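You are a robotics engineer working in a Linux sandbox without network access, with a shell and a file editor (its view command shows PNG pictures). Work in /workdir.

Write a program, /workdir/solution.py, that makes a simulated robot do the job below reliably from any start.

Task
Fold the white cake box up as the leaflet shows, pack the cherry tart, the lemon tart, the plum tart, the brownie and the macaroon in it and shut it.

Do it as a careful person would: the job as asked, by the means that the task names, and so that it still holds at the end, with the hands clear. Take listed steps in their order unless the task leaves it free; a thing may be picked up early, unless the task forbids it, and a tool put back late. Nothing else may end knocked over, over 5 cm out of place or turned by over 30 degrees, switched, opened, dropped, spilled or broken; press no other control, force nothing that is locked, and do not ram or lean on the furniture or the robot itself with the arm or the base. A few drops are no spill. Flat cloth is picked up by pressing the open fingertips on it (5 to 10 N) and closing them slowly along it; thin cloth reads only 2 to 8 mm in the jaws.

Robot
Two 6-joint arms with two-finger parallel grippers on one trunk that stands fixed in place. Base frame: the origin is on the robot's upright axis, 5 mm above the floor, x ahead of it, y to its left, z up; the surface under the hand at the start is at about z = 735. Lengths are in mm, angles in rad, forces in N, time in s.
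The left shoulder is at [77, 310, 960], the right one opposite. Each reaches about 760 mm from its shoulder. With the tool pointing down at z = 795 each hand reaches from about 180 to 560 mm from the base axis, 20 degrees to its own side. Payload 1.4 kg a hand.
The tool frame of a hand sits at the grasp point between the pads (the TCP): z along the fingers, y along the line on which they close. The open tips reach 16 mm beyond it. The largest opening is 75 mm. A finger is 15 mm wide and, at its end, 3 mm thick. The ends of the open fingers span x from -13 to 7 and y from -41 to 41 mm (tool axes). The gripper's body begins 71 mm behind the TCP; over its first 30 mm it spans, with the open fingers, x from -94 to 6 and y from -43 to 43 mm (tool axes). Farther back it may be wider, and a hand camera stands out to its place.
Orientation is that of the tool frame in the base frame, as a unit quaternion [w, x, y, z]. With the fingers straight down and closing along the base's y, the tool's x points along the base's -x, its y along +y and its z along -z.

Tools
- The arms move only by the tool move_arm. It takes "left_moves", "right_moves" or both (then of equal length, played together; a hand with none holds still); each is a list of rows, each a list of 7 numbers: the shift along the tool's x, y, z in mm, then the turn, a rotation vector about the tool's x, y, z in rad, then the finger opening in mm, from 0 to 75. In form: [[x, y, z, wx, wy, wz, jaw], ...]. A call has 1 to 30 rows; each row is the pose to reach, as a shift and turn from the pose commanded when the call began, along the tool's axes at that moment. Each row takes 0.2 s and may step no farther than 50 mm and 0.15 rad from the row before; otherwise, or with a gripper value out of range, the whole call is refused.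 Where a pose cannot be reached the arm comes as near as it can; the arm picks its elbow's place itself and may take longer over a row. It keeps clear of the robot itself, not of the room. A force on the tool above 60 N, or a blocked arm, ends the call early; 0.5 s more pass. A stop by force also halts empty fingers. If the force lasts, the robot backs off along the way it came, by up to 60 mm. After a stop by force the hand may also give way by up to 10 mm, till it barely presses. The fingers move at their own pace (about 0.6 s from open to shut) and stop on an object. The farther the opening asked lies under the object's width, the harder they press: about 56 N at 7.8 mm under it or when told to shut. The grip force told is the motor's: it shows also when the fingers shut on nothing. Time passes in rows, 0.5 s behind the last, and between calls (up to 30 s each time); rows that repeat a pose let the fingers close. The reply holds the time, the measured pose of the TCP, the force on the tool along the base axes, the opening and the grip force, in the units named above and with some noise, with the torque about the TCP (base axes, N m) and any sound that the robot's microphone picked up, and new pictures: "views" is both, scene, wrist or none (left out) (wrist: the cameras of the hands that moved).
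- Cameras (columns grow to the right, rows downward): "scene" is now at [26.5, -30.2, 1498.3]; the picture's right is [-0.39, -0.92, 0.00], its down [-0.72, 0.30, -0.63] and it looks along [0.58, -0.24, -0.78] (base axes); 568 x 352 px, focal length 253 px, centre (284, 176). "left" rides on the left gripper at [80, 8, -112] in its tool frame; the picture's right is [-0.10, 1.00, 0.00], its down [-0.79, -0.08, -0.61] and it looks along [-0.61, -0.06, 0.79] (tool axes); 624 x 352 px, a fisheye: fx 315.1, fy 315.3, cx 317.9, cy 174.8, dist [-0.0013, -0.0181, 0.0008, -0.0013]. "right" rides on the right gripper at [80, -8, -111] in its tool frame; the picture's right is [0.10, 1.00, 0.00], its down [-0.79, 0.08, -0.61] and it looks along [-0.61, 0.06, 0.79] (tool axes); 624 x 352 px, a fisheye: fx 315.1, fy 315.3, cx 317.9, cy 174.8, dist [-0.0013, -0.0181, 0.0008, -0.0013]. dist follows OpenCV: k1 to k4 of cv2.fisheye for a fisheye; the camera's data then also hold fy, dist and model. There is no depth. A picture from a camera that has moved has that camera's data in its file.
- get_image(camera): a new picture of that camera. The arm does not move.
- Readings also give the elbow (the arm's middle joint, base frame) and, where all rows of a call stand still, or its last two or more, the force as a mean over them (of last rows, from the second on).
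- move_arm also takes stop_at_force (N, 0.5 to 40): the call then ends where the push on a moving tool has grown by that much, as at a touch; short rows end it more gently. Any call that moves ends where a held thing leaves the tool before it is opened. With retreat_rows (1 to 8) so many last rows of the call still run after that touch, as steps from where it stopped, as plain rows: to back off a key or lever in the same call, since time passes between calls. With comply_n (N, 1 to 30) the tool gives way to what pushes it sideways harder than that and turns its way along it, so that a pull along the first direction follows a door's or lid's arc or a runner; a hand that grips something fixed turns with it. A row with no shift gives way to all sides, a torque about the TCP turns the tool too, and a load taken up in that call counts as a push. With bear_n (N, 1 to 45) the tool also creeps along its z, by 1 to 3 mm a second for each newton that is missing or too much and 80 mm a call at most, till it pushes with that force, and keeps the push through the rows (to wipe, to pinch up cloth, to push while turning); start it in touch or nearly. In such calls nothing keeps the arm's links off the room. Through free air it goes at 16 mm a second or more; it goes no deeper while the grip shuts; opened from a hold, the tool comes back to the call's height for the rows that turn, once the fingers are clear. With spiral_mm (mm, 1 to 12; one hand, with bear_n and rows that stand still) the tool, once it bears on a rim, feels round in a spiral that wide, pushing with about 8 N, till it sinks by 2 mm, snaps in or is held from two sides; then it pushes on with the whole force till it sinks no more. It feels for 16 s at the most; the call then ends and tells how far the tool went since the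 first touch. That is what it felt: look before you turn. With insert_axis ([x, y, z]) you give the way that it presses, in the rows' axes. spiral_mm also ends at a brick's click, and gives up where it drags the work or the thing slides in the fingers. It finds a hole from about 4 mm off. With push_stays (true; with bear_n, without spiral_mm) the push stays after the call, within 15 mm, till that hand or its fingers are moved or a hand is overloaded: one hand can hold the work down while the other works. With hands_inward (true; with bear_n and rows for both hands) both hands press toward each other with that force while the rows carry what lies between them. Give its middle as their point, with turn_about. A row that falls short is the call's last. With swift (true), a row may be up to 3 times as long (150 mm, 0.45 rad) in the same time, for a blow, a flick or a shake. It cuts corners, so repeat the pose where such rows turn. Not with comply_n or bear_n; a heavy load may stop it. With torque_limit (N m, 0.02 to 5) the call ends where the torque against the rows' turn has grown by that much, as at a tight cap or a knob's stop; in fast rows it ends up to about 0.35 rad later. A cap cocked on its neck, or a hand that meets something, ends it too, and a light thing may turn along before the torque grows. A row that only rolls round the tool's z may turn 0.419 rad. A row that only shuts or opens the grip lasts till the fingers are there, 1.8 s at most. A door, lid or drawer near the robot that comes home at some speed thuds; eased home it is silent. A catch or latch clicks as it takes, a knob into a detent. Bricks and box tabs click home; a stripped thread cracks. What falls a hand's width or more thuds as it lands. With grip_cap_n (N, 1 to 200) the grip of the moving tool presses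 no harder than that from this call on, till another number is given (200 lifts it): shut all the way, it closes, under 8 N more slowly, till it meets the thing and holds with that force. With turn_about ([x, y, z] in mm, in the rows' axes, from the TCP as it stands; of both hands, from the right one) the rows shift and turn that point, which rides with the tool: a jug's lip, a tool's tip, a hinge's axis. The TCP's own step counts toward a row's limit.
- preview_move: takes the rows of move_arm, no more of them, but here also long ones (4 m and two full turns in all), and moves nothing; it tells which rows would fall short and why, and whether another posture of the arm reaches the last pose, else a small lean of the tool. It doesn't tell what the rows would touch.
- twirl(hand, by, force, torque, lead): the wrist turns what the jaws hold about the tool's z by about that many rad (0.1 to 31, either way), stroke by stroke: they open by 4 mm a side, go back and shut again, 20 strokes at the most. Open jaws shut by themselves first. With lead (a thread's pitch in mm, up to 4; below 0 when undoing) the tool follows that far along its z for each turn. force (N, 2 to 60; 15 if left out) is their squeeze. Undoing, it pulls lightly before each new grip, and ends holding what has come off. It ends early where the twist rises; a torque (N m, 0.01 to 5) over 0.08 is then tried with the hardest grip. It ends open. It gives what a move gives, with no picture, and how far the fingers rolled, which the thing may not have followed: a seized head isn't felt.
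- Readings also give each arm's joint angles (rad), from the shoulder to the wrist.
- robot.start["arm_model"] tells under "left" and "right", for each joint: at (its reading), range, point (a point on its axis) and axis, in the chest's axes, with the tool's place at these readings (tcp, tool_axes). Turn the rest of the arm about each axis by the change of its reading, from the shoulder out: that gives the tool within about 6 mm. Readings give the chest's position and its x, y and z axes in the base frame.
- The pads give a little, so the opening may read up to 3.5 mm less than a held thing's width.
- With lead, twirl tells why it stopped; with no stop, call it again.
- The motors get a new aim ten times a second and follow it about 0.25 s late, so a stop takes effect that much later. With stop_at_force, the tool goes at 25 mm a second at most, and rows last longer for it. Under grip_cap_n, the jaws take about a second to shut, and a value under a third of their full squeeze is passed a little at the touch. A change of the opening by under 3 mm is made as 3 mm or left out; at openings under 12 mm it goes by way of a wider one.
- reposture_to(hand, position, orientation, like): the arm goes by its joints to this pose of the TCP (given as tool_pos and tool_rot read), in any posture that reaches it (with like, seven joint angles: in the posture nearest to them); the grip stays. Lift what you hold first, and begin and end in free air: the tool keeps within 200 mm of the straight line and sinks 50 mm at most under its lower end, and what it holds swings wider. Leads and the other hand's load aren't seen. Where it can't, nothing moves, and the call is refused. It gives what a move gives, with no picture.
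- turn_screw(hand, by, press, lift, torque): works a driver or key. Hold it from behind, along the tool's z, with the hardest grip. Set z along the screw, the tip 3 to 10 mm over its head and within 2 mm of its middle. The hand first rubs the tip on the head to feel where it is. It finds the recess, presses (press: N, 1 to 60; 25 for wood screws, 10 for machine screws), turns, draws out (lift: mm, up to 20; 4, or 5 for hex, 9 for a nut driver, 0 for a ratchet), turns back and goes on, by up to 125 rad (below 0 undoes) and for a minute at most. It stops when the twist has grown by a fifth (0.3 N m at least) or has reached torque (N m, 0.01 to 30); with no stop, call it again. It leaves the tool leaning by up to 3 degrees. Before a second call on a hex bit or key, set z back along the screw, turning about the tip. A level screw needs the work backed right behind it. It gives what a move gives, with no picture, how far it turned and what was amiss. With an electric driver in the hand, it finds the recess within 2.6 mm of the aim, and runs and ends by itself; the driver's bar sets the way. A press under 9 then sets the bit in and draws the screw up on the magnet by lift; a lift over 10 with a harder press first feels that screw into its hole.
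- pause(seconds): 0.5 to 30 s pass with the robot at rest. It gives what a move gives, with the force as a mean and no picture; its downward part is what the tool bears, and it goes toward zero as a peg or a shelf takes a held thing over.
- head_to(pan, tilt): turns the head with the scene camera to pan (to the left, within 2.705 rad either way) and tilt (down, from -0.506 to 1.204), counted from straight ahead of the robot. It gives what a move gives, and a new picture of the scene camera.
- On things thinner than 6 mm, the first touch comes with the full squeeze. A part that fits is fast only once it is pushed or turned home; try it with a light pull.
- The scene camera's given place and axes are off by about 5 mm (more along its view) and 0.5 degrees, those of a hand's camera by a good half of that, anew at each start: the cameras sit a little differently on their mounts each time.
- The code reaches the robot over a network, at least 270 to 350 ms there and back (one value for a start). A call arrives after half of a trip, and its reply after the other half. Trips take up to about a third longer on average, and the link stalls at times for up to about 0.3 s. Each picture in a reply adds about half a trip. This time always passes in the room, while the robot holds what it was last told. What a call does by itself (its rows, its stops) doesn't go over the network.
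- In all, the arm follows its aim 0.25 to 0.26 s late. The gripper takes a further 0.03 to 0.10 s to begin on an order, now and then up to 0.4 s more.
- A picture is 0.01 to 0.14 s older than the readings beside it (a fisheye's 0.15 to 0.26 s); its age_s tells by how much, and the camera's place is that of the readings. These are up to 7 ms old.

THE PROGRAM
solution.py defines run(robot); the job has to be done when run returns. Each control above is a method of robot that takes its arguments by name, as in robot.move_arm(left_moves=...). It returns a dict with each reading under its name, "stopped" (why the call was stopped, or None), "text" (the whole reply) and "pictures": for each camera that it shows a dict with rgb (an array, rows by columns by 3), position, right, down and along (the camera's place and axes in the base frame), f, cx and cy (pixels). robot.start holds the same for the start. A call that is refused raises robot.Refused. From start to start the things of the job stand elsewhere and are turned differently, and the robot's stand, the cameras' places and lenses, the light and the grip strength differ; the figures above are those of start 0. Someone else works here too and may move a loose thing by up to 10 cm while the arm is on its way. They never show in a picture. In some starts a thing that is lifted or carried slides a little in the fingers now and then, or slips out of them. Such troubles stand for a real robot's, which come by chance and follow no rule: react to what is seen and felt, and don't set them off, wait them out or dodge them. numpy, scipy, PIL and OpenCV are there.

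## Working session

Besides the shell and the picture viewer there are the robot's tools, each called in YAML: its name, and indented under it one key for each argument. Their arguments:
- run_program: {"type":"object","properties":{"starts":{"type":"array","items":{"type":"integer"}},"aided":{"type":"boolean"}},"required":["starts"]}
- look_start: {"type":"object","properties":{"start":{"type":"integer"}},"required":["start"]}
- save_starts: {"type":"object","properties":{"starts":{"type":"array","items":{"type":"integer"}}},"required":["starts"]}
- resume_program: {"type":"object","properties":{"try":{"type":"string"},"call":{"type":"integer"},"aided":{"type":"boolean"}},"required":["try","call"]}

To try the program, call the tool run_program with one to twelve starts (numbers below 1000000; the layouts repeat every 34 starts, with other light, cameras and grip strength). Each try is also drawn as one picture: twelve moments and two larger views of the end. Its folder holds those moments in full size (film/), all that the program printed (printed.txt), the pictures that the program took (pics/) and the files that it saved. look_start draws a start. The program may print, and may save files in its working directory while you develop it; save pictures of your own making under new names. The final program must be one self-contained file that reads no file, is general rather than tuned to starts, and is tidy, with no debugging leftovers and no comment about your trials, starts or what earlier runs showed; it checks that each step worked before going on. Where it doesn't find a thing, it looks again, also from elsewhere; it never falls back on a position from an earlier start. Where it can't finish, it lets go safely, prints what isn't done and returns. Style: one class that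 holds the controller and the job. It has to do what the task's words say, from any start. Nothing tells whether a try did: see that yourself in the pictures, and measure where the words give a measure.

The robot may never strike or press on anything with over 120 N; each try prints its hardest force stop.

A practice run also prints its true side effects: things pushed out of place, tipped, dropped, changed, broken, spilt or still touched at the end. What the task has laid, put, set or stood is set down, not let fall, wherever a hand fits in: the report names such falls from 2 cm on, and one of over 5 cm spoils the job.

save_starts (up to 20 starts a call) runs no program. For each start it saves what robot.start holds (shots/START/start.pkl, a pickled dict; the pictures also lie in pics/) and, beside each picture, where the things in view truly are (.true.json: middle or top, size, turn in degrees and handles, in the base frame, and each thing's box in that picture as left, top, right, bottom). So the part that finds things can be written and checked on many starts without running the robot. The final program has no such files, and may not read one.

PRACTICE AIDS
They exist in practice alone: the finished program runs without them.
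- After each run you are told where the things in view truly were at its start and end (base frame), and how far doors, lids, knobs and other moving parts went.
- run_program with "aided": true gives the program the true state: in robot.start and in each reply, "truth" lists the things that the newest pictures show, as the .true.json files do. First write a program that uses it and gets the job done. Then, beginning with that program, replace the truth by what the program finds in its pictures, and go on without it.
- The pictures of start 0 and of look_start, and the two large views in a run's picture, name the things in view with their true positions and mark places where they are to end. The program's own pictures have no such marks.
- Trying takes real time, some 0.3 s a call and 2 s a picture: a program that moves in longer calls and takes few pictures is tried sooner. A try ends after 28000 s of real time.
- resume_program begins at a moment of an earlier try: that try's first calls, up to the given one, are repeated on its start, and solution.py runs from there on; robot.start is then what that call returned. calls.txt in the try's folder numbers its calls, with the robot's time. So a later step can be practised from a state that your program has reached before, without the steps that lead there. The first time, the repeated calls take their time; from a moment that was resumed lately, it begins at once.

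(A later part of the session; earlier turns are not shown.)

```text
truly, at the start (base frame, mm): white cake box middle [478.0, -201.0, 739.0], turned -165.0 degrees; cherry tart middle [501.0, 255.0, 760.0], turned 151.0 degrees; white cake box inside top [478.0, -203.0, 740.0], turned -165.0 degrees; lemon tart middle [570.0, 216.0, 760.0], turned -172.0 degrees; plum tart middle [640.0, 176.0, 760.0], turned -135.0 degrees; brownie middle [495.0, 173.0, 761.0], turned 159.0 degrees; macaroon middle [573.0, 128.0, 762.0], turned 151.0 degrees; white cake box right front ear middle [337.0, -125.0, 739.0], turned to 0.0 degrees (shut 90.0, open 0.0); white cake box wall top middle [445.0, -74.0, 739.0], turned to -0.0 degrees (shut 90.0, open 0.0); white cake box inner wall middle [439.0, -52.0, 739.0], turned to 0.0 degrees (shut 90.0, open 0.0); white cake box front wall middle [451.0, -98.0, 739.0], turned to -0.0 degrees (shut 90.0, open 0.0); white cake box right side middle [365.0, -231.0, 739.0], turned to 0.0 degrees (shut 90.0, open 0.0); white cake box right back ear middle [392.0, -334.0, 739.0], turned to 0.0 degrees (shut 90.0, open 0.0); white cake box left front ear middle [564.0, -67.0, 739.0], turned to 0.0 degrees (shut 90.0, open 0.0); white cake box back wall middle [505.0, -305.0, 739.0], turned to -0.0 degrees (shut 90.0, open 0.0); white cake box left side middle [591.0, -172.0, 739.0], turned to 0.0 degrees (shut 90.0, open 0.0)
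truly, at the end (base frame, mm): white cake box middle [444.0, -101.0, 739.0], turned 178.0 degrees; white cake box inside top [444.0, -103.0, 740.0], turned 178.0 degrees; white cake box right back ear middle [368.0, -182.0, 759.0], turned to 89.4 degrees (shut 90.0, open 0.0); white cake box back wall middle [441.0, -189.0, 759.0], turned to 87.2 degrees (shut 90.0, open 0.0)
truly, parts that move: white cake box right front ear turns from 90 (shut) to 0 (open) degrees: 0 at the start, -23.6 to 149.2 on the way, 89.5 at the end; white cake box wall top turns from 90 (shut) to 0 (open) degrees: -0 at the start, -0 to 124.8 on the way, 91.1 at the end; white cake box inner wall turns from 90 (shut) to 0 (open) degrees: 0 at the start, -1.2 to 109.9 on the way, 88 at the end; white cake box front wall turns from 90 (shut) to 0 (open) degrees: -0 at the start, -0.1 to 91 on the way, 89.3 at the end; white cake box right side turns from 90 (shut) to 0 (open) degrees: 0 at the start, 0 to 146.4 on the way, 89.7 at the end; white cake box right back ear turns from 90 (shut) to 0 (open) degrees: 0 at the start, -24 to 172 on the way, 89.4 at the end; white cake box left front ear turns from 90 (shut) to 0 (open) degrees: 0 at the start, -25.2 to 145.6 on the way, 89.5 at the end; white cake box back wall turns from 90 (shut) to 0 (open) degrees: -0 at the start, -0.1 to 90.9 on the way, 87.2 at the end
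The box is folded, packed and shut.

start 28: the program ran to its end; ended at 1461 s after 402 calls; force stops 0; side effects: lemon tart broken; picture: runs/134_start28/film.png
truly, at the start (base frame, mm): white cake box middle [420.0, -83.0, 749.0], turned -165.0 degrees; cherry tart middle [314.0, 300.0, 771.0], turned 163.0 degrees; white cake box inside top [421.0, -85.0, 751.0], turned -165.0 degrees; lemon tart middle [390.0, 276.0, 771.0], turned -160.0 degrees; plum tart middle [466.0, 252.0, 771.0], turned -123.0 degrees; brownie middle [325.0, 218.0, 772.0], turned 171.0 degrees; macaroon middle [411.0, 191.0, 772.0], turned 163.0 degrees; white cake box right front ear middle [279.0, -9.0, 749.0], turned to 0.0 degrees (shut 90.0, open 0.0); cooling board middle [379.0, 241.0, 754.0], turned -107.0 degrees; white cake box right side middle [307.0, -114.0, 749.0], turned to 0.0 degrees (shut 90.0, open 0.0); white cake box front wall middle [392.0, 21.0, 749.0], turned to -0.0 degrees (shut 90.0, open 0.0); white cake box wall top middle [386.0, 44.0, 749.0], turned to -0.0 degrees (shut 90.0, open 0.0); white cake box inner wall middle [379.0, 66.0, 749.0], turned to 0.0 degrees (shut 90.0, open 0.0); white cake box right back ear middle [336.0, -217.0, 749.0], turned to 0.0 degrees (shut 90.0, open 0.0); white cake box left front ear middle [504.0, 53.0, 749.0], turned to 0.0 degrees (shut 90.0, open 0.0); white cake box back wall middle [449.0, -186.0, 749.0], turned to -0.0 degrees (shut 90.0, open 0.0)
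truly, at the end (base frame, mm): white cake box middle [426.0, -73.0, 749.0], turned -176.0 degrees; white cake box inside top [426.0, -75.0, 751.0], turned -176.0 degrees; cooling board middle [379.0, 241.0, 754.0], turned -107.0 degrees; white cake box right back ear middle [360.0, -162.0, 770.0], turned to 89.3 degrees (shut 90.0, open 0.0); white cake box back wall middle [433.0, -161.0, 770.0], turned to 87.1 degrees (shut 90.0, open 0.0)
truly, parts that move: white cake box right front ear turns from 90 (shut) to 0 (open) degrees: 0 at the start, -23.1 to 147.3 on the way, 89.5 at the end; white cake box right side turns from 90 (shut) to 0 (open) degrees: 0 at the start, 0 to 144.3 on the way, 89.7 at the end; white cake box front wall turns from 90 (shut) to 0 (open) degrees: -0 at the start, -0.1 to 89.8 on the way, 89.3 at the end; white cake box wall top turns from 90 (shut) to 0 (open) degrees: -0 at the start, -0.1 to 120.1 on the way, 91.4 at the end; white cake box inner wall turns from 90 (shut) to 0 (open) degrees: 0 at the start, 0 to 109.1 on the way, 87.7 at the end; white cake box right back ear turns from 90 (shut) to 0 (open) degrees: 0 at the start, -23.1 to 172 on the way, 89.3 at the end; white cake box left front ear turns from 90 (shut) to 0 (open) degrees: 0 at the start, -16.4 to 143.8 on the way, 89.5 at the end; white cake box back wall turns from 90 (shut) to 0 (open) degrees: -0 at the start, -0.1 to 90.8 on the way, 87.1 at the end
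The box is folded, packed and shut.

start 34: the program ran to its end; ended at 1149 s after 280 calls; force stops 0; side effects: cherry tart broken; picture: runs/134_start34/film.png
truly, at the start (base frame, mm): white cake box middle [455.0, -252.0, 736.0], turned 179.0 degrees; cherry tart middle [754.0, 150.0, 758.0], turned 83.0 degrees; white cake box inside top [455.0, -254.0, 738.0], turned 179.0 degrees; lemon tart middle [743.0, 71.0, 758.0], turned 120.0 degrees; plum tart middle [731.0, -8.0, 758.0], turned 157.0 degrees; brownie middle [675.0, 125.0, 759.0], turned 91.0 degrees; macaroon middle [663.0, 36.0, 759.0], turned 83.0 degrees; white cake box right side middle [338.0, -250.0, 736.0], turned to 0.0 degrees (shut 90.0, open 0.0); white cake box right front ear middle [340.0, -141.0, 736.0], turned to 0.0 degrees (shut 90.0, open 0.0); white cake box front wall middle [457.0, -145.0, 736.0], turned to -0.0 degrees (shut 90.0, open 0.0); white cake box wall top middle [458.0, -121.0, 736.0], turned to -0.0 degrees (shut 90.0, open 0.0); white cake box inner wall middle [458.0, -98.0, 736.0], turned to 0.0 degrees (shut 90.0, open 0.0); white cake box right back ear middle [336.0, -356.0, 736.0], turned to 0.0 degrees (shut 90.0, open 0.0); white cake box back wall middle [453.0, -359.0, 736.0], turned to -0.0 degrees (shut 90.0, open 0.0); white cake box left side middle [572.0, -255.0, 736.0], turned to 0.0 degrees (shut 90.0, open 0.0); white cake box left front ear middle [574.0, -146.0, 736.0], turned to 0.0 degrees (shut 90.0, open 0.0)
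truly, at the end (base frame, mm): white cake box middle [453.0, -112.0, 736.0], turned -177.0 degrees; cherry tart middle [731.0, 155.0, 758.0], turned 82.0 degrees; white cake box inside top [453.0, -113.0, 738.0], turned -177.0 degrees; lemon tart middle [714.0, 76.0, 758.0], turned 120.0 degrees; plum tart middle [703.0, -3.0, 758.0], turned 157.0 degrees; brownie middle [647.0, 130.0, 759.0], turned 91.0 degrees; macaroon middle [634.0, 41.0, 759.0], turned 83.0 degrees; white cake box right lid wing middle [371.0, -307.0, 809.0], turned to 89.8 degrees (shut 90.0, open 0.0); white cake box lid flap middle [468.0, -379.0, 847.0], turned to 62.2 degrees (shut 90.0, open 0.0); white cake box lid middle [464.0, -307.0, 794.0], turned to -1.1 degrees (shut 90.0, open 0.0); white cake box right back ear middle [384.0, -199.0, 757.0], turned to 89.1 degrees (shut 90.0, open 0.0); white cake box left lid wing middle [554.0, -297.0, 809.0], turned to 93.0 degrees (shut 90.0, open 0.0); white cake box back wall middle [459.0, -216.0, 746.0], turned to 28.5 degrees (shut 90.0, open 0.0)
truly, parts that move: white cake box right side turns from 90 (shut) to 0 (open) degrees: 0 at the start, 0 to 146.6 on the way, 89.3 at the end; white cake box right front ear turns from 90 (shut) to 0 (open) degrees: 0 at the start, -23.6 to 130 on the way, 89.5 at the end; white cake box front wall turns from 90 (shut) to 0 (open) degrees: -0 at the start, -0.1 to 90.7 on the way, 89.3 at the end; white cake box wall top turns from 90 (shut) to 0 (open) degrees: -0 at the start, -0.1 to 122.4 on the way, 90.8 at the end; white cake box inner wall turns from 90 (shut) to 0 (open) degrees: 0 at the start, -1.2 to 109.4 on the way, 88.3 at the end; white cake box right back ear turns from 90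 (shut) to 0 (open) degrees: 0 at the start, -23.8 to 172 on the way, 89.1 at the end; white cake box back wall turns from 90 (shut) to 0 (open) degrees: -0 at the start, -0.8 to 72.1 on the way, 28.5 at the end; white cake box left side turns from 90 (shut) to 0 (open) degrees: 0 at the start, 0 to 144 on the way, 89.1 at the end
Not done: pack the cherry tart, pack the lemon tart, pack the plum tart, pack the brownie, pack the macaroon, shut the lid.

start 67: the program ran to its end; ended at 1188 s after 296 calls; force stops 0; side effects: cherry tart broken; cherry tart was dropped, not set down; cherry tart was let fall 5 cm into its place; picture: runs/134_start67/film.png
truly, at the start (base frame, mm): white cake box middle [479.0, -208.0, 740.0], turned 158.0 degrees; cherry tart middle [729.0, 100.0, 761.0], turned 14.0 degrees; white cake box inside top [479.0, -209.0, 742.0], turned 158.0 degrees; lemon tart middle [651.0, 82.0, 761.0], turned 51.0 degrees; plum tart middle [573.0, 64.0, 761.0], turned 88.0 degrees; brownie middle [677.0, 164.0, 763.0], turned 22.0 degrees; macaroon middle [589.0, 144.0, 763.0], turned 14.0 degrees; white cake box right side middle [371.0, -163.0, 740.0], turned to 0.0 degrees (shut 90.0, open 0.0); white cake box right front ear middle [413.0, -63.0, 740.0], turned to 0.0 degrees (shut 90.0, open 0.0); white cake box right back ear middle [331.0, -262.0, 740.0], turned to 0.0 degrees (shut 90.0, open 0.0); white cake box front wall middle [520.0, -109.0, 740.0], turned to -0.0 degrees (shut 90.0, open 0.0); white cake box wall top middle [529.0, -87.0, 740.0], turned to -0.0 degrees (shut 90.0, open 0.0); white cake box back wall middle [438.0, -307.0, 740.0], turned to -0.0 degrees (shut 90.0, open 0.0); white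 cake box inner wall middle [538.0, -65.0, 740.0], turned to 0.0 degrees (shut 90.0, open 0.0); white cake box right lid wing middle [299.0, -363.0, 740.0], turned to 0.0 degrees (shut 90.0, open 0.0); white cake box lid middle [399.0, -401.0, 740.0], turned to 0.0 degrees (shut 90.0, open 0.0)
truly, at the end (base frame, mm): white cake box middle [420.0, -105.0, 740.0], turned -176.0 degrees; cherry tart middle [685.0, -8.0, 749.0], turned 72.0 degrees; white cake box inside top [421.0, -106.0, 742.0], turned -176.0 degrees; lemon tart middle [621.0, 82.0, 761.0], turned 51.0 degrees; plum tart middle [543.0, 64.0, 761.0], turned 88.0 degrees; brownie middle [648.0, 164.0, 763.0], turned 22.0 degrees; macaroon middle [560.0, 144.0, 763.0], turned 14.0 degrees; white cake box lid flap middle [439.0, -368.0, 856.0], turned to 62.8 degrees (shut 90.0, open 0.0); white cake box right lid wing middle [342.0, -299.0, 816.0], turned to 91.0 degrees (shut 90.0, open 0.0); white cake box lid middle [434.0, -297.0, 801.0], turned to -2.3 degrees (shut 90.0, open 0.0); white cake box right back ear middle [353.0, -193.0, 761.0], turned to 89.0 degrees (shut 90.0, open 0.0); white cake box left lid wing middle [525.0, -286.0, 816.0], turned to 90.2 degrees (shut 90.0, open 0.0); white cake box back wall middle [428.0, -209.0, 751.0], turned to 31.2 degrees (shut 90.0, open 0.0)
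truly, parts that move: white cake box right side turns from 90 (shut) to 0 (open) degrees: 0 at the start, 0 to 144.1 on the way, 89.5 at the end; white cake box right front ear turns from 90 (shut) to 0 (open) degrees: 0 at the start, -22.9 to 146.7 on the way, 89.5 at the end; white cake box right back ear turns from 90 (shut) to 0 (open) degrees: 0 at the start, -22.9 to 172 on the way, 89 at the end; white cake box front wall turns from 90 (shut) to 0 (open) degrees: -0 at the start, -0.2 to 90.4 on the way, 89.3 at the end; white cake box wall top turns from 90 (shut) to 0 (open) degrees: -0 at the start, -0.1 to 119.6 on the way, 91.2 at the end; white cake box back wall turns from 90 (shut) to 0 (open) degrees: -0 at the start, -0.2 to 72.8 on the way, 31.2 at the end; white cake box inner wall turns from 90 (shut) to 0 (open) degrees: 0 at the start, -1.1 to 108.4 on the way, 87.8 at the end; white cake box right lid wing turns from 90 (shut) to 0 (open) degrees: 0 at the start, 0 to 163.2 on the way, 91 at the end
Not done: pack the cherry tart, pack the lemon tart, pack the plum tart, pack the brownie, pack the macaroon, shut the lid.

start 75: the program ran to its end; ended at 1375 s after 327 calls; force stops 0; side effects: cherry tart was dropped, not set down; cherry tart was let fall 6 cm into its place; picture: runs/134_start75/film.png
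truly, at the start (base frame, mm): white cake box middle [479.0, -308.0, 739.0], turned 160.0 degrees; cherry tart middle [716.0, 109.0, 760.0], turned 78.0 degrees; white cake box inside top [478.0, -309.0, 740.0], turned 160.0 degrees; lemon tart middle [697.0, 31.0, 760.0], turned 115.0 degrees; plum tart middle [679.0, -47.0, 760.0], turned 152.0 degrees; brownie middle [635.0, 91.0, 761.0], turned 86.0 degrees; macaroon middle [615.0, 3.0, 762.0], turned 78.0 degrees; white cake box right front ear middle [407.0, -165.0, 739.0], turned to 0.0 degrees (shut 90.0, open 0.0); white cake box right side middle [369.0, -267.0, 739.0], turned to 0.0 degrees (shut 90.0, open 0.0); white cake box right back ear middle [332.0, -367.0, 739.0], turned to 0.0 degrees (shut 90.0, open 0.0); white cake box front wall middle [516.0, -207.0, 739.0], turned to -0.0 degrees (shut 90.0, open 0.0); white cake box wall top middle [524.0, -185.0, 739.0], turned to -0.0 degrees (shut 90.0, open 0.0); white cake box inner wall middle [533.0, -163.0, 739.0], turned to 0.0 degrees (shut 90.0, open 0.0); white cake box back wall middle [441.0, -408.0, 739.0], turned to -0.0 degrees (shut 90.0, open 0.0); white cake box right lid wing middle [304.0, -469.0, 739.0], turned to 0.0 degrees (shut 90.0, open 0.0); white cake box left front ear middle [626.0, -247.0, 739.0], turned to 0.0 degrees (shut 90.0, open 0.0)
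truly, at the end (base frame, mm): white cake box middle [419.0, -128.0, 739.0], turned -175.0 degrees; cherry tart middle [596.0, -48.0, 760.0], turned -16.0 degrees; white cake box inside top [419.0, -130.0, 740.0], turned -175.0 degrees; lemon tart middle [665.0, 38.0, 760.0], turned 115.0 degrees; plum tart middle [468.0, -96.0, 751.0], turned 177.0 degrees; brownie middle [602.0, 99.0, 761.0], turned 87.0 degrees; macaroon middle [575.0, 21.0, 762.0], turned 81.0 degrees; white cake box right lid wing middle [342.0, -324.0, 812.0], turned to 89.7 degrees (shut 90.0, open 0.0); white cake box lid flap middle [440.0, -396.0, 851.0], turned to 51.7 degrees (shut 90.0, open 0.0); white cake box lid middle [434.0, -322.0, 797.0], turned to -1.1 degrees (shut 90.0, open 0.0); white cake box right back ear middle [352.0, -217.0, 759.0], turned to 88.7 degrees (shut 90.0, open 0.0); white cake box left lid wing middle [525.0, -310.0, 812.0], turned to 91.3 degrees (shut 90.0, open 0.0); white cake box back wall middle [427.0, -232.0, 749.0], turned to 29.1 degrees (shut 90.0, open 0.0); white cake box right side middle [322.0, -136.0, 759.0], turned to 89.6 degrees (shut 90.0, open 0.0); white cake box left back ear middle [499.0, -205.0, 759.0], turned to 89.4 degrees (shut 90.0, open 0.0)
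truly, parts that move: white cake box right front ear turns from 90 (shut) to 0 (open) degrees: 0 at the start, -25 to 143.3 on the way, 89.5 at the end; white cake box right side turns from 90 (shut) to 0 (open) degrees: 0 at the start, 0 to 145 on the way, 89.6 at the end; white cake box right back ear turns from 90 (shut) to 0 (open) degrees: 0 at the start, -25 to 172 on the way, 88.7 at the end; white cake box front wall turns from 90 (shut) to 0 (open) degrees: -0 at the start, -0.1 to 89.8 on the way, 89.3 at the end; white cake box wall top turns from 90 (shut) to 0 (open) degrees: -0 at the start, -0 to 123.2 on the way, 91 at the end; white cake box inner wall turns from 90 (shut) to 0 (open) degrees: 0 at the start, -1.2 to 109.4 on the way, 88 at the end; white cake box back wall turns from 90 (shut) to 0 (open) degrees: -0 at the start, -0.4 to 69.2 on the way, 29.1 at the end; white cake box right lid wing turns from 90 (shut) to 0 (open) degrees: 0 at the start, 0 to 163.3 on the way, 89.7 at the end
Not done: pack the cherry tart, pack the lemon tart, pack the plum tart, pack the brownie, pack the macaroon, shut the lid.
```

```bash
cd /workdir; W=180 dev/sm.sh 134 | grep -v heard | grep -v '^The box' | grep -v END
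```

```text
== 134_start17: slides 4
138 !! stopped in row 8 (left hand): the arm was blocked (hand on something outsid roll_down
138 FAIL a move ended early (stopped in row 8 (left hand): the arm was blocked (hand on something outside); the command ['double_wall:1428', 'roll_down:1352', 'move:473', 'move:471
140 !! left hand out of reach, approached as far as the arm can: row 5 (row 5: the arm can't take that pose from this posture; short by 3.0 mm and 0.0 rad) park
== 134_start18: slides 2
125 FAIL the arms do not reach ['make_room:2166', 'make_room:1671']
128 FAIL the arms do not reach ['make_room:2166', 'make_room:1671']
131 FAIL there is no place at which the arms reach the box ['make_room:2166', 'make_room:1666', 'drag:2170', 'drag:1623']
134 FAIL the arms do not reach ['make_room:2166', 'make_room:1671']
Not done: roll the inner wall over and lock its tabs, fold the right wing in, fold the left wing in,
== 134_start20: slides 3
== 134_start21: slides 3
== 134_start22: slides 6
131 !! left hand out of reach, approached as far as the arm can: row 6 (row 6: the arm would meet the other arm; short by 6.0 mm and 0.035 rad) squeeze_home
131 FAIL a move ended early (out of reach) ['double_wall:1429', 'squeeze_home:1389', 'move:471']
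133 !! left hand out of reach, approached as far as the arm can: row 5 (row 5: joint 4 at its end (1 is at the shoulder); short by 6.0 mm and 0.017 rad) park
222 !! right hand out of reach, approached as far as the arm can: row 3 (row 3: the arm would meet the other arm; short by 3.0 mm and 0.035 rad) raise_back
222 FAIL a move ended early (out of reach) ['raise_back:1478', 'move:471']
268 FAIL the cherry tart is not where it was ['pack:1899', 'find_near:2187', 'find_near:1758']
368 FAIL the flap did not go in behind the front wall ['shut:2023', 'bring_down:2004', 'tuck:1981']
== 134_start24: slides 3
200 FAIL the back wall did not come up ['raise_back:1483']
252 FAIL the lemon tart is not where it was ['pack:1899', 'find_near:2187', 'find_near:1758']
== 134_start25: slides 3
238 FAIL the plum tart is not where it was ['pack:1887', 'take:1871', 'find_near:2187', 'find_near:1758']
284 FAIL the box does not look as it should ['shut:2023', 'bring_down:1996', 'hover:1055', 'see:2152', 'see:889']
== 134_start26: slides 5
140 !! left hand out of reach, approached as far as the arm can: row 5 (row 5: the arm would meet the other arm; short by 4.0 mm and 0.017 rad) squeeze_home
140 FAIL a move ended early (out of reach) ['double_wall:1429', 'squeeze_home:1389', 'move:471']
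142 !! left hand out of reach, approached as far as the arm can: row 15 (row 15: joint 4 at its end (1 is at the shoulder); short by 24.0 mm and 0.035 rad) park
296 FAIL the brownie is not where it was ['pack:1899', 'find_near:2187', 'find_near:1758']
== 134_start28: slides 3
222 FAIL the cherry tart is not where it was ['pack:1899', 'find_near:2187', 'find_near:1758']
260 FAIL the lemon tart is not where it was ['pack:1899', 'find_near:2187', 'find_near:1758']
314 FAIL the lemon tart is not where it was ['pack:1899', 'find_near:2187', 'find_near:1758']
== 134_start34: slides 5
237 FAIL the jaws did not close on the cherry tart ['pack:1887', 'take:1866', 'close_on:2175', 'close_on:1851']
246 FAIL the cherry tart is not where it was ['pack:1887', 'take:1871', 'find_near:2187', 'find_near:1758']
250 FAIL there is no place at which the arms reach the box ['make_room:2166', 'make_room:1666', 'drag:2170', 'drag:1623']
277 FAIL the cherry tart is not where it was ['pack:1899', 'find_near:2187', 'find_near:1758']
Not done: pack the cherry tart, pack the lemon tart, pack the plum tart, pack the brownie, pack the 
== 134_start67: slides 4
244 FAIL the cherry tart is not where it was ['pack:1899', 'find_near:2187', 'find_near:1758']
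266 FAIL the cherry tart is not where it was ['pack:1899', 'find_near:2187', 'find_near:1758']
271 FAIL there is no place at which the arms reach the box ['make_room:2166', 'make_room:1666', 'drag:2170', 'drag:1623']
293 FAIL the cherry tart is not where it was ['pack:1899', 'find_near:2187', 'find_near:1758']
Not done: pack the cherry tart, pack the lemon tart, pack the plum tart, pack the brownie, pack the 
== 134_start75: slides 6
222 FAIL the back wall did not come up ['raise_back:1483']
269 FAIL the cherry tart is not where it was ['pack:1899', 'find_near:2187', 'find_near:1758']
292 FAIL the cherry tart is not where it was ['pack:1899', 'find_near:2187', 'find_near:1758']
297 FAIL there is no place at which the arms reach the box ['make_room:2166', 'make_room:1666', 'drag:2170', 'drag:1623']
325 FAIL the cherry tart is not where it was ['pack:1899', 'find_near:2187', 'find_near:1758']
Not done: pack the cherry tart, pack the lemon tart, pack the plum tart, pack the brownie, pack the 
```

```bash
cd /workdir && ls dev && cat dev/p6_pack.py
```

```text
an1.py
an2.py
an3.py
an4.py
an5.py
an6.py
an7.py
an8.py
an_arms.py
base0.py
bx.py
cam.py
dbg.py
e_dent.py
e_ear.py
e_l0.py
e_l1.py
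e_part.py
e_roll.py
e_sq.py
e_x.py
earsim.py
er.py
exp.py
exp1.py
exp_arms.py
exp_click.py
exp_horn.py
exp_lift.py
exp_lift2.py
exp_pack.py
exp_roll.py
exp_shut.py
exp_stroke.py
exp_stroke2.py
exp_tuck.py
fake.py
fk.sh
fl.py
gr.py
jt.py
kin.py
lib.py
logs.py
lp.py
mac.py
map.py
mk.sh
mont.py
nt.sh
old
old_p1.txt
ortho.py
ov.py
p0_head.py
p1_arm.py
p2_see.py
p3_survey.py
p4_fold.py
p5_plan.py
p6_pack.py
p7_shut.py
p8_job.py
part.sh
pd.py
pd2.py
pd3.py
reach.py
rl.py
sm.sh
sq.sh
st_bend.py
st_first.py
t_drag.py
t_far.py
t_first.py
t_pack.py
t_roll.py
t_roll2.py
t_see.py
t_shut.py
tab.py
tab2.py
tips.py
tr.py
truetip.py
vis.py
zoom.py

    # ------------------------------------------------------------------ finding the pastries

    def learn_white(self, view):
        """Notes the colour in which a camera shows the empty floor of the box."""
        floor = apply(self.box(), self.skin['floor'])[None, :, :2]
        rgb, shown = self.from_above(view, floor, self.x[2] + CARD)
        if shown.mean() > .3:
            self.white.setdefault(view[0], np.median(rgb[shown], 0))

    def looks(self, view, kind):
        """For each pixel its colour, and how much that is like a pastry's: from -1 to 1, and 0 where it is hidden."""
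        name, picture, _, mask = view
        red, green, blue = np.log((cv2.GaussianBlur(picture['rgb'].astype(np.float32), (0, 0), .7) + 8) / (self.white[name] + 8)).T
        colour = np.array([red - green, green - blue, (red + green + blue) / 3]).T
        odds = {each: (1 + (((colour - mean) / spread) ** 2).sum(2) / 12) ** -7.5 / np.prod(spread)
                for each, (mean, spread) in COLOURS.items()}
        likeness = ((2 * odds[kind] + sum(odds[each] for each in IN_GLARE.get(kind, ()))) / (sum(odds.values()) + .02) - 1) * (1 - mask)
        return np.dstack([colour, np.pad(likeness[1:-1, 1:-1], 1)]).astype(np.float32)

    def spot(self, view, kind, places):
        """How well a pastry shows at the best of the places (x, y, z, yaw), and that place made exact."""
        looks, camera = self.looks(view, kind), self.camera(*view[:2])

        def pixels(points):
            return project(view[1], apply(inverse(camera), points))

        def merits(spots, near):
            face = PASTRIES[kind].face @ about(UP, near[3]).T
            rim = face[ConvexHull(pixels(near[:3] + face), qhull_options='QJ').vertices]
            rim, middle = finer([*rim, rim[0]], 32 // len(rim) or 1)[1:], (rim.max(0) + rim.min(0)) / 2
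            rings = np.array([sample(looks, pixels(spots[:, None] + middle + scale * (rim - middle)))
                              for scale in (.35, .7, .86, .95, 1.05, 1.14, 1.3, 1.6)])
            patch = (rings[:4, ..., 3] - rings[4:, ..., 3]).mean((0, 2)) / 2
            edge = np.linalg.norm((rings[3] - rings[4]) * [2, 2, 1, 0], axis=2)
            return patch * (.6 + .8 * (edge / (edge + .5)).mean(1))

        likeness = sample(cv2.blur(looks[..., 3], (5, 5)), pixels(places[None, :, :3] + PASTRIES[kind].face.mean(0)))[0]
        places = places[np.argsort(-likeness)[:1500]]
        best = places[merits(places[:, :3], np.median(places[:30], 0)).argmax()]
        axes = np.array([[1, 0, 0], [0, 1, 0], 3 * unit(best[:3] + 15 * UP - camera[:3, 3]) * (view[0] != 'scene')])
        level, shifts = best[2], np.array(list(product((0, -1, 1, -2, 2), repeat=3))) @ axes
        for size in (3, 1.5, 1.5, .7):
            spots, trials = best[:3] + size * shifts, []
            for turn in range(-4, 5) if kind == 'brownie' else [0]:
                near = best + [0, 0, 0, 3.5 * size * turn]
                merit = merits(spots, near) - ((spots[:, 2] - level) / 30) ** 2
                trials.append((merit.max(), np.r_[spots[merit.argmax()], near[3]]))
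            merit, best = max(trials, key=lambda trial: trial[0])
        return merit, best

    def contents(self):
        """Points all over the pastries that are in the box."""
        return apply(self.box(), np.vstack([np.zeros((0, 3)), *self.packed.values()]))

    @staticmethod
    def pastry_points(kind, place):
        return apply(pose(about(UP, place[3]), place[:3]), filled(PASTRIES[kind].body))

    def in_box(self, places):
        return np.all(np.abs((places[..., :2] - self.x[:2]) @ self.box()[:2, :2]) < PANELS['floor'][3][1], -1)

    def note_pastry(self, kind, place):
        self.loose.pop(kind, None)
        if self.in_box(place):
            self.packed[kind] = apply(inverse(self.box()), self.pastry_points(kind, place))
        else:
            self.loose[kind] = place

    def find_pastries(self, view):
        """Looks all over the table for the pastries that are not yet known to be in the box."""
        level = self.x[2] + np.where(self.in_box(GRID), CARD, BOARD * self.board)
        places, self.loose = np.dstack([GRID, level, 0 * level])[::2, ::2][self.table[::2, ::2] > 0], {}
        for kind in PASTRIES:
            if kind not in self.packed:
                taken = np.vstack([self.contents(), *(self.pastry_points(*item) for item in self.loose.items())])
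                merit, place = self.spot(view, kind, places[cdist(places[:, :2], taken[::3, :2]).min(1, initial=99) > 12])
                if merit > .17:
                    self.note_pastry(kind, place)

    def find_near(self, hand, reply, kind, place):
        """Finds a pastry exactly in a hand's picture, close to where it should be."""
        places = np.array([[dx, dy, 0, 0] for dx, dy in product(range(-36, 37, 4), repeat=2)]) + place
        merit, found = self.spot(self.views({hand: reply['pictures'][hand]})[0], kind, places)
        if merit < .3 or np.linalg.norm(found[:2] - place[:2]) > 25:
            raise Trouble(f'the {kind} is not where it was')
        self.note_pastry(kind, found)

    # ------------------------------------------------------------------ packing

    @staticmethod
    def gripping(grasp, height, jaw):
        R = about(UP, grasp.heading) @ about([0, 1, 0], -grasp.pitch) @ np.diag([-1., 1, -1])
        point = np.add(grasp[:3], [*polar(-grasp.short, grasp.heading), grasp.waist + grasp.pitch / 12 + height])
        return Way(pose(R, point) @ pose(p=5 * UP - TIP), float(jaw))

    def carrying(self, start, end, jaw):
        """Waypoints that take a held pastry up from one grasp and across to above another."""
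        return [self.gripping(Grasp(*grasp)._replace(z=self.x[2] + CARRY), 0, jaw) for grasp in np.linspace(start, end, 7)]

    @staticmethod
    def grasps(hand, place, step, manner):
        """Grasps at a place (x, y, z, yaw), a step apart in heading; those that point away from the shoulder first."""
        out = place[:3] - SHOULDER[hand]
        natural = np.degrees(np.arctan2(out[1], out[0]))
        turns = np.arange(-180, 180, step) + (place[3] - natural) % step
        return [Grasp(*place[:3], natural + turn, *manner) for turn in sorted(turns, key=abs) if abs(turn) < 110]

    def grasp_room(self, hand, grasp, jaw, points, table):
        """The room for a hand at a pastry. Little has to do, and at a pinch the hand may graze what lies about."""
        ways = [self.gripping(grasp, height, jaw) for height in (0, 25, 55)]
        least = min(apply(ways[0].pose, np.vstack(BODY))[:, 2].min() - table, *(self.ease(hand, way) for way in ways))
        for way in ways:
            if least > -5:
                least = min(least, self.clearance(hand, way, points, PARKED[OTHER[hand]]))
        return 1 + (3.5 if least > 0 else .2) * least

    def berth(self, hand):
        """The next free place in the box: the corners, from the one farthest from the hand's shoulder, then the middle."""
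        berths = apply(self.box(), np.insert(np.array(BERTHS, float), 2, CARD, 1))
        berths[:4] = berths[np.argsort(-np.linalg.norm(berths[:4] - SHOULDER[hand], axis=1))]
        return berths[cdist(berths[:, :2], self.contents()[:, :2]).min(1, initial=27).argmax()]

    def pack_stances(self, kind, hands=HANDS, shift=np.zeros(3)):
        """The hand, its grasp of a pastry where that lies, and its grasp where it sets it down in the box.

        The shift tells how far from where the head saw them the things round the pastry lie for the hand.
        A hand that leans far sees the pastry badly, so that counts as too little room if moving the box could spare it.
        """
        if kind not in self.loose:
            return AMPLE, None
        place, width, chosen, upright = self.loose[kind], PASTRIES[kind].width, {}, []
        board = np.insert(GRID[self.board & (np.linalg.norm(GRID + shift[:2] - place[:2], axis=2) > 60)][::5], 2, self.x[2] + BOARD, 1)
        points = np.vstack([self.scenery['standing'], self.box_points(), self.contents(), board,
                            *(self.pastry_points(*item) for item in self.loose.items() if item[0] != kind)])
        points = points[points[:, 2] > self.x[2] + 6]

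        def room(option):
            hand, (pitch, short) = option
            manner = pitch, short, PASTRIES[kind].waist
            least, start = self.roomiest(self.grasps(hand, place, 90 if kind == 'brownie' else 15, manner),
                                         lambda grasp: self.grasp_room(hand, grasp, width + 24, points + shift, self.x[2] + shift[2]))
            if least < 0:
                return least

            def end_room(end):
                own = self.grasp_room(hand, end, width + 12, points, self.x[2])
                return own if own < 0 else min(own, 3.5 * self.room(hand, self.carrying(start, end, width), points))

            own, end = self.roomiest(self.grasps(hand, np.r_[self.berth(hand), 0], 15, (min(pitch, 48), *manner[1:])), end_room)
            chosen[option] = (hand, start, end)
            upright.append(pitch < 50 and least > 3 * ENOUGH)
            return min(least, own, ENOUGH - 1 if pitch > 50 and any(upright) else own)

        hands = sorted(hands, key=lambda hand: np.linalg.norm(place[:3] - SHOULDER[hand]))
        least, option = self.roomiest([*product(hands, product((25, 35, 15, 44, 5), [0])),
                                       *product(hands, [(52, 0), (59, 0), (59, 6), (59, 11)])], room)
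        return least, chosen.get(option)

    def close_on(self, hand, kind, way):
        """Brings the open jaws exactly to a waypoint round a pastry, and shuts them step by step till they just hold it.

        The jaws make no small moves, so each step goes by way of a wider opening.
        """
        aim = way.pose
        for _ in range(3):
            self.move(**{hand: [way._replace(pose=aim)]}, speed=80, hold=1)
            error = gap(self.tool(hand), way.pose)[:3]
            if np.linalg.norm(error) < 1.6:
                break
            aim = pose(p=np.clip(.8 * error, -4, 4)) @ aim
            if self.solve(hand, aim) is None:
                break
        for jaw in PASTRIES[kind].width - np.arange(-.5, 14, PASTRIES[kind].step):
            self.goal[hand] = self.goal[hand]._replace(jaw=jaw)
            rows = [[0.] * 6 + [float(jaw + wider)] for wider in (4.5, 4.5, 0, 0, 0, 0)]
            if self.call('move_arm', grip_cap_n=2.5, **{hand + '_moves': rows})[hand + '_grasp_force'] > 1.5:
                return
        raise Trouble(f'the jaws did not close on the {kind}')

    def take(self, kind):
        """Looks at a pastry with one hand, from ever closer, and grips it. Returns the hand and the grasps, as pack_stances does."""
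        hands, seen = HANDS, self.loose[kind][:3].copy()
        for looks in range(6):
            room, choice = self.pack_stances(kind, hands, self.loose[kind][:3] - seen)
            if room < 0 or choice is None:
                raise Trouble(f'no hand gets at the {kind}')
            hand, start, _ = choice
            at = partial(self.gripping, start, jaw=PASTRIES[kind].width + 24)
            hands, above = [hand], at(max(30 if looks else 50, start.pitch))
            off = np.linalg.norm(gap(self.goal[hand].pose, above.pose) * [1, 1, 1, 40, 40, 40])
            if looks > 1 and off < 6 * looks:
                self.move(**{hand: [above]}, speed=80)
                self.close_on(hand, kind, at(0))
                return choice
            self.calibrate(hand)
            self.park(OTHER[hand])
            reply = self.move(**{hand: [above] if off < 45 else self.route(hand, above.pose, above.jaw)}, hold=2, views='wrist')
            self.find_near(hand, reply, kind, np.r_[self.loose[kind][:2], seen[2], self.loose[kind][3]])
        raise Trouble(f'the {kind} keeps moving')

    def set_down(self, hand, kind, grasp):
        at, jaw = partial(self.gripping, grasp), self.goal[hand].jaw
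        self.move(**{hand: [self.carrying(grasp, grasp, jaw)[0], at(10, jaw), at(-2, jaw)._replace(speed=25)]}, speed=80, hold=1)
        jaw = PASTRIES[kind].width + 12
        return self.move(**{hand: [at(0, jaw)] * 6 + [at(40, jaw), at(52, 70)]}, speed=80, hold=2, views='wrist')

    def pack(self, kind, _):
        """Takes a pastry from wherever it lies now and sets it down in the box."""
        self.park(*HANDS)
        reply = self.call('get_image', camera='scene')
        self.see(reply)
        self.find_pastries(self.views(reply['pictures'])[0])
        if kind in self.loose:
            hand, start, end = self.take(kind)
            berth, across = apply(inverse(self.box()), end[:3]), self.carrying(start, end, self.goal[hand].jaw)
            reply = self.move(**{hand: across}, speed=110, hold=2, views='both', slips=0)
            try:
                self.see(reply)
                if np.linalg.norm(apply(self.box(), berth) - end[:3]) > 25:
                    raise Trouble('the box has moved')
            except Trouble:
                self.move(**{hand: across[::-1]}, speed=110)
                self.set_down(hand, kind, start)
                raise
            end = Grasp(*apply(self.box(), berth), *end[3:])
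            self.find_near(hand, self.set_down(hand, kind, end), kind, np.array(end[:4]))
        if kind not in self.packed:
            raise Trouble(f'the {kind} is not to be seen')
```

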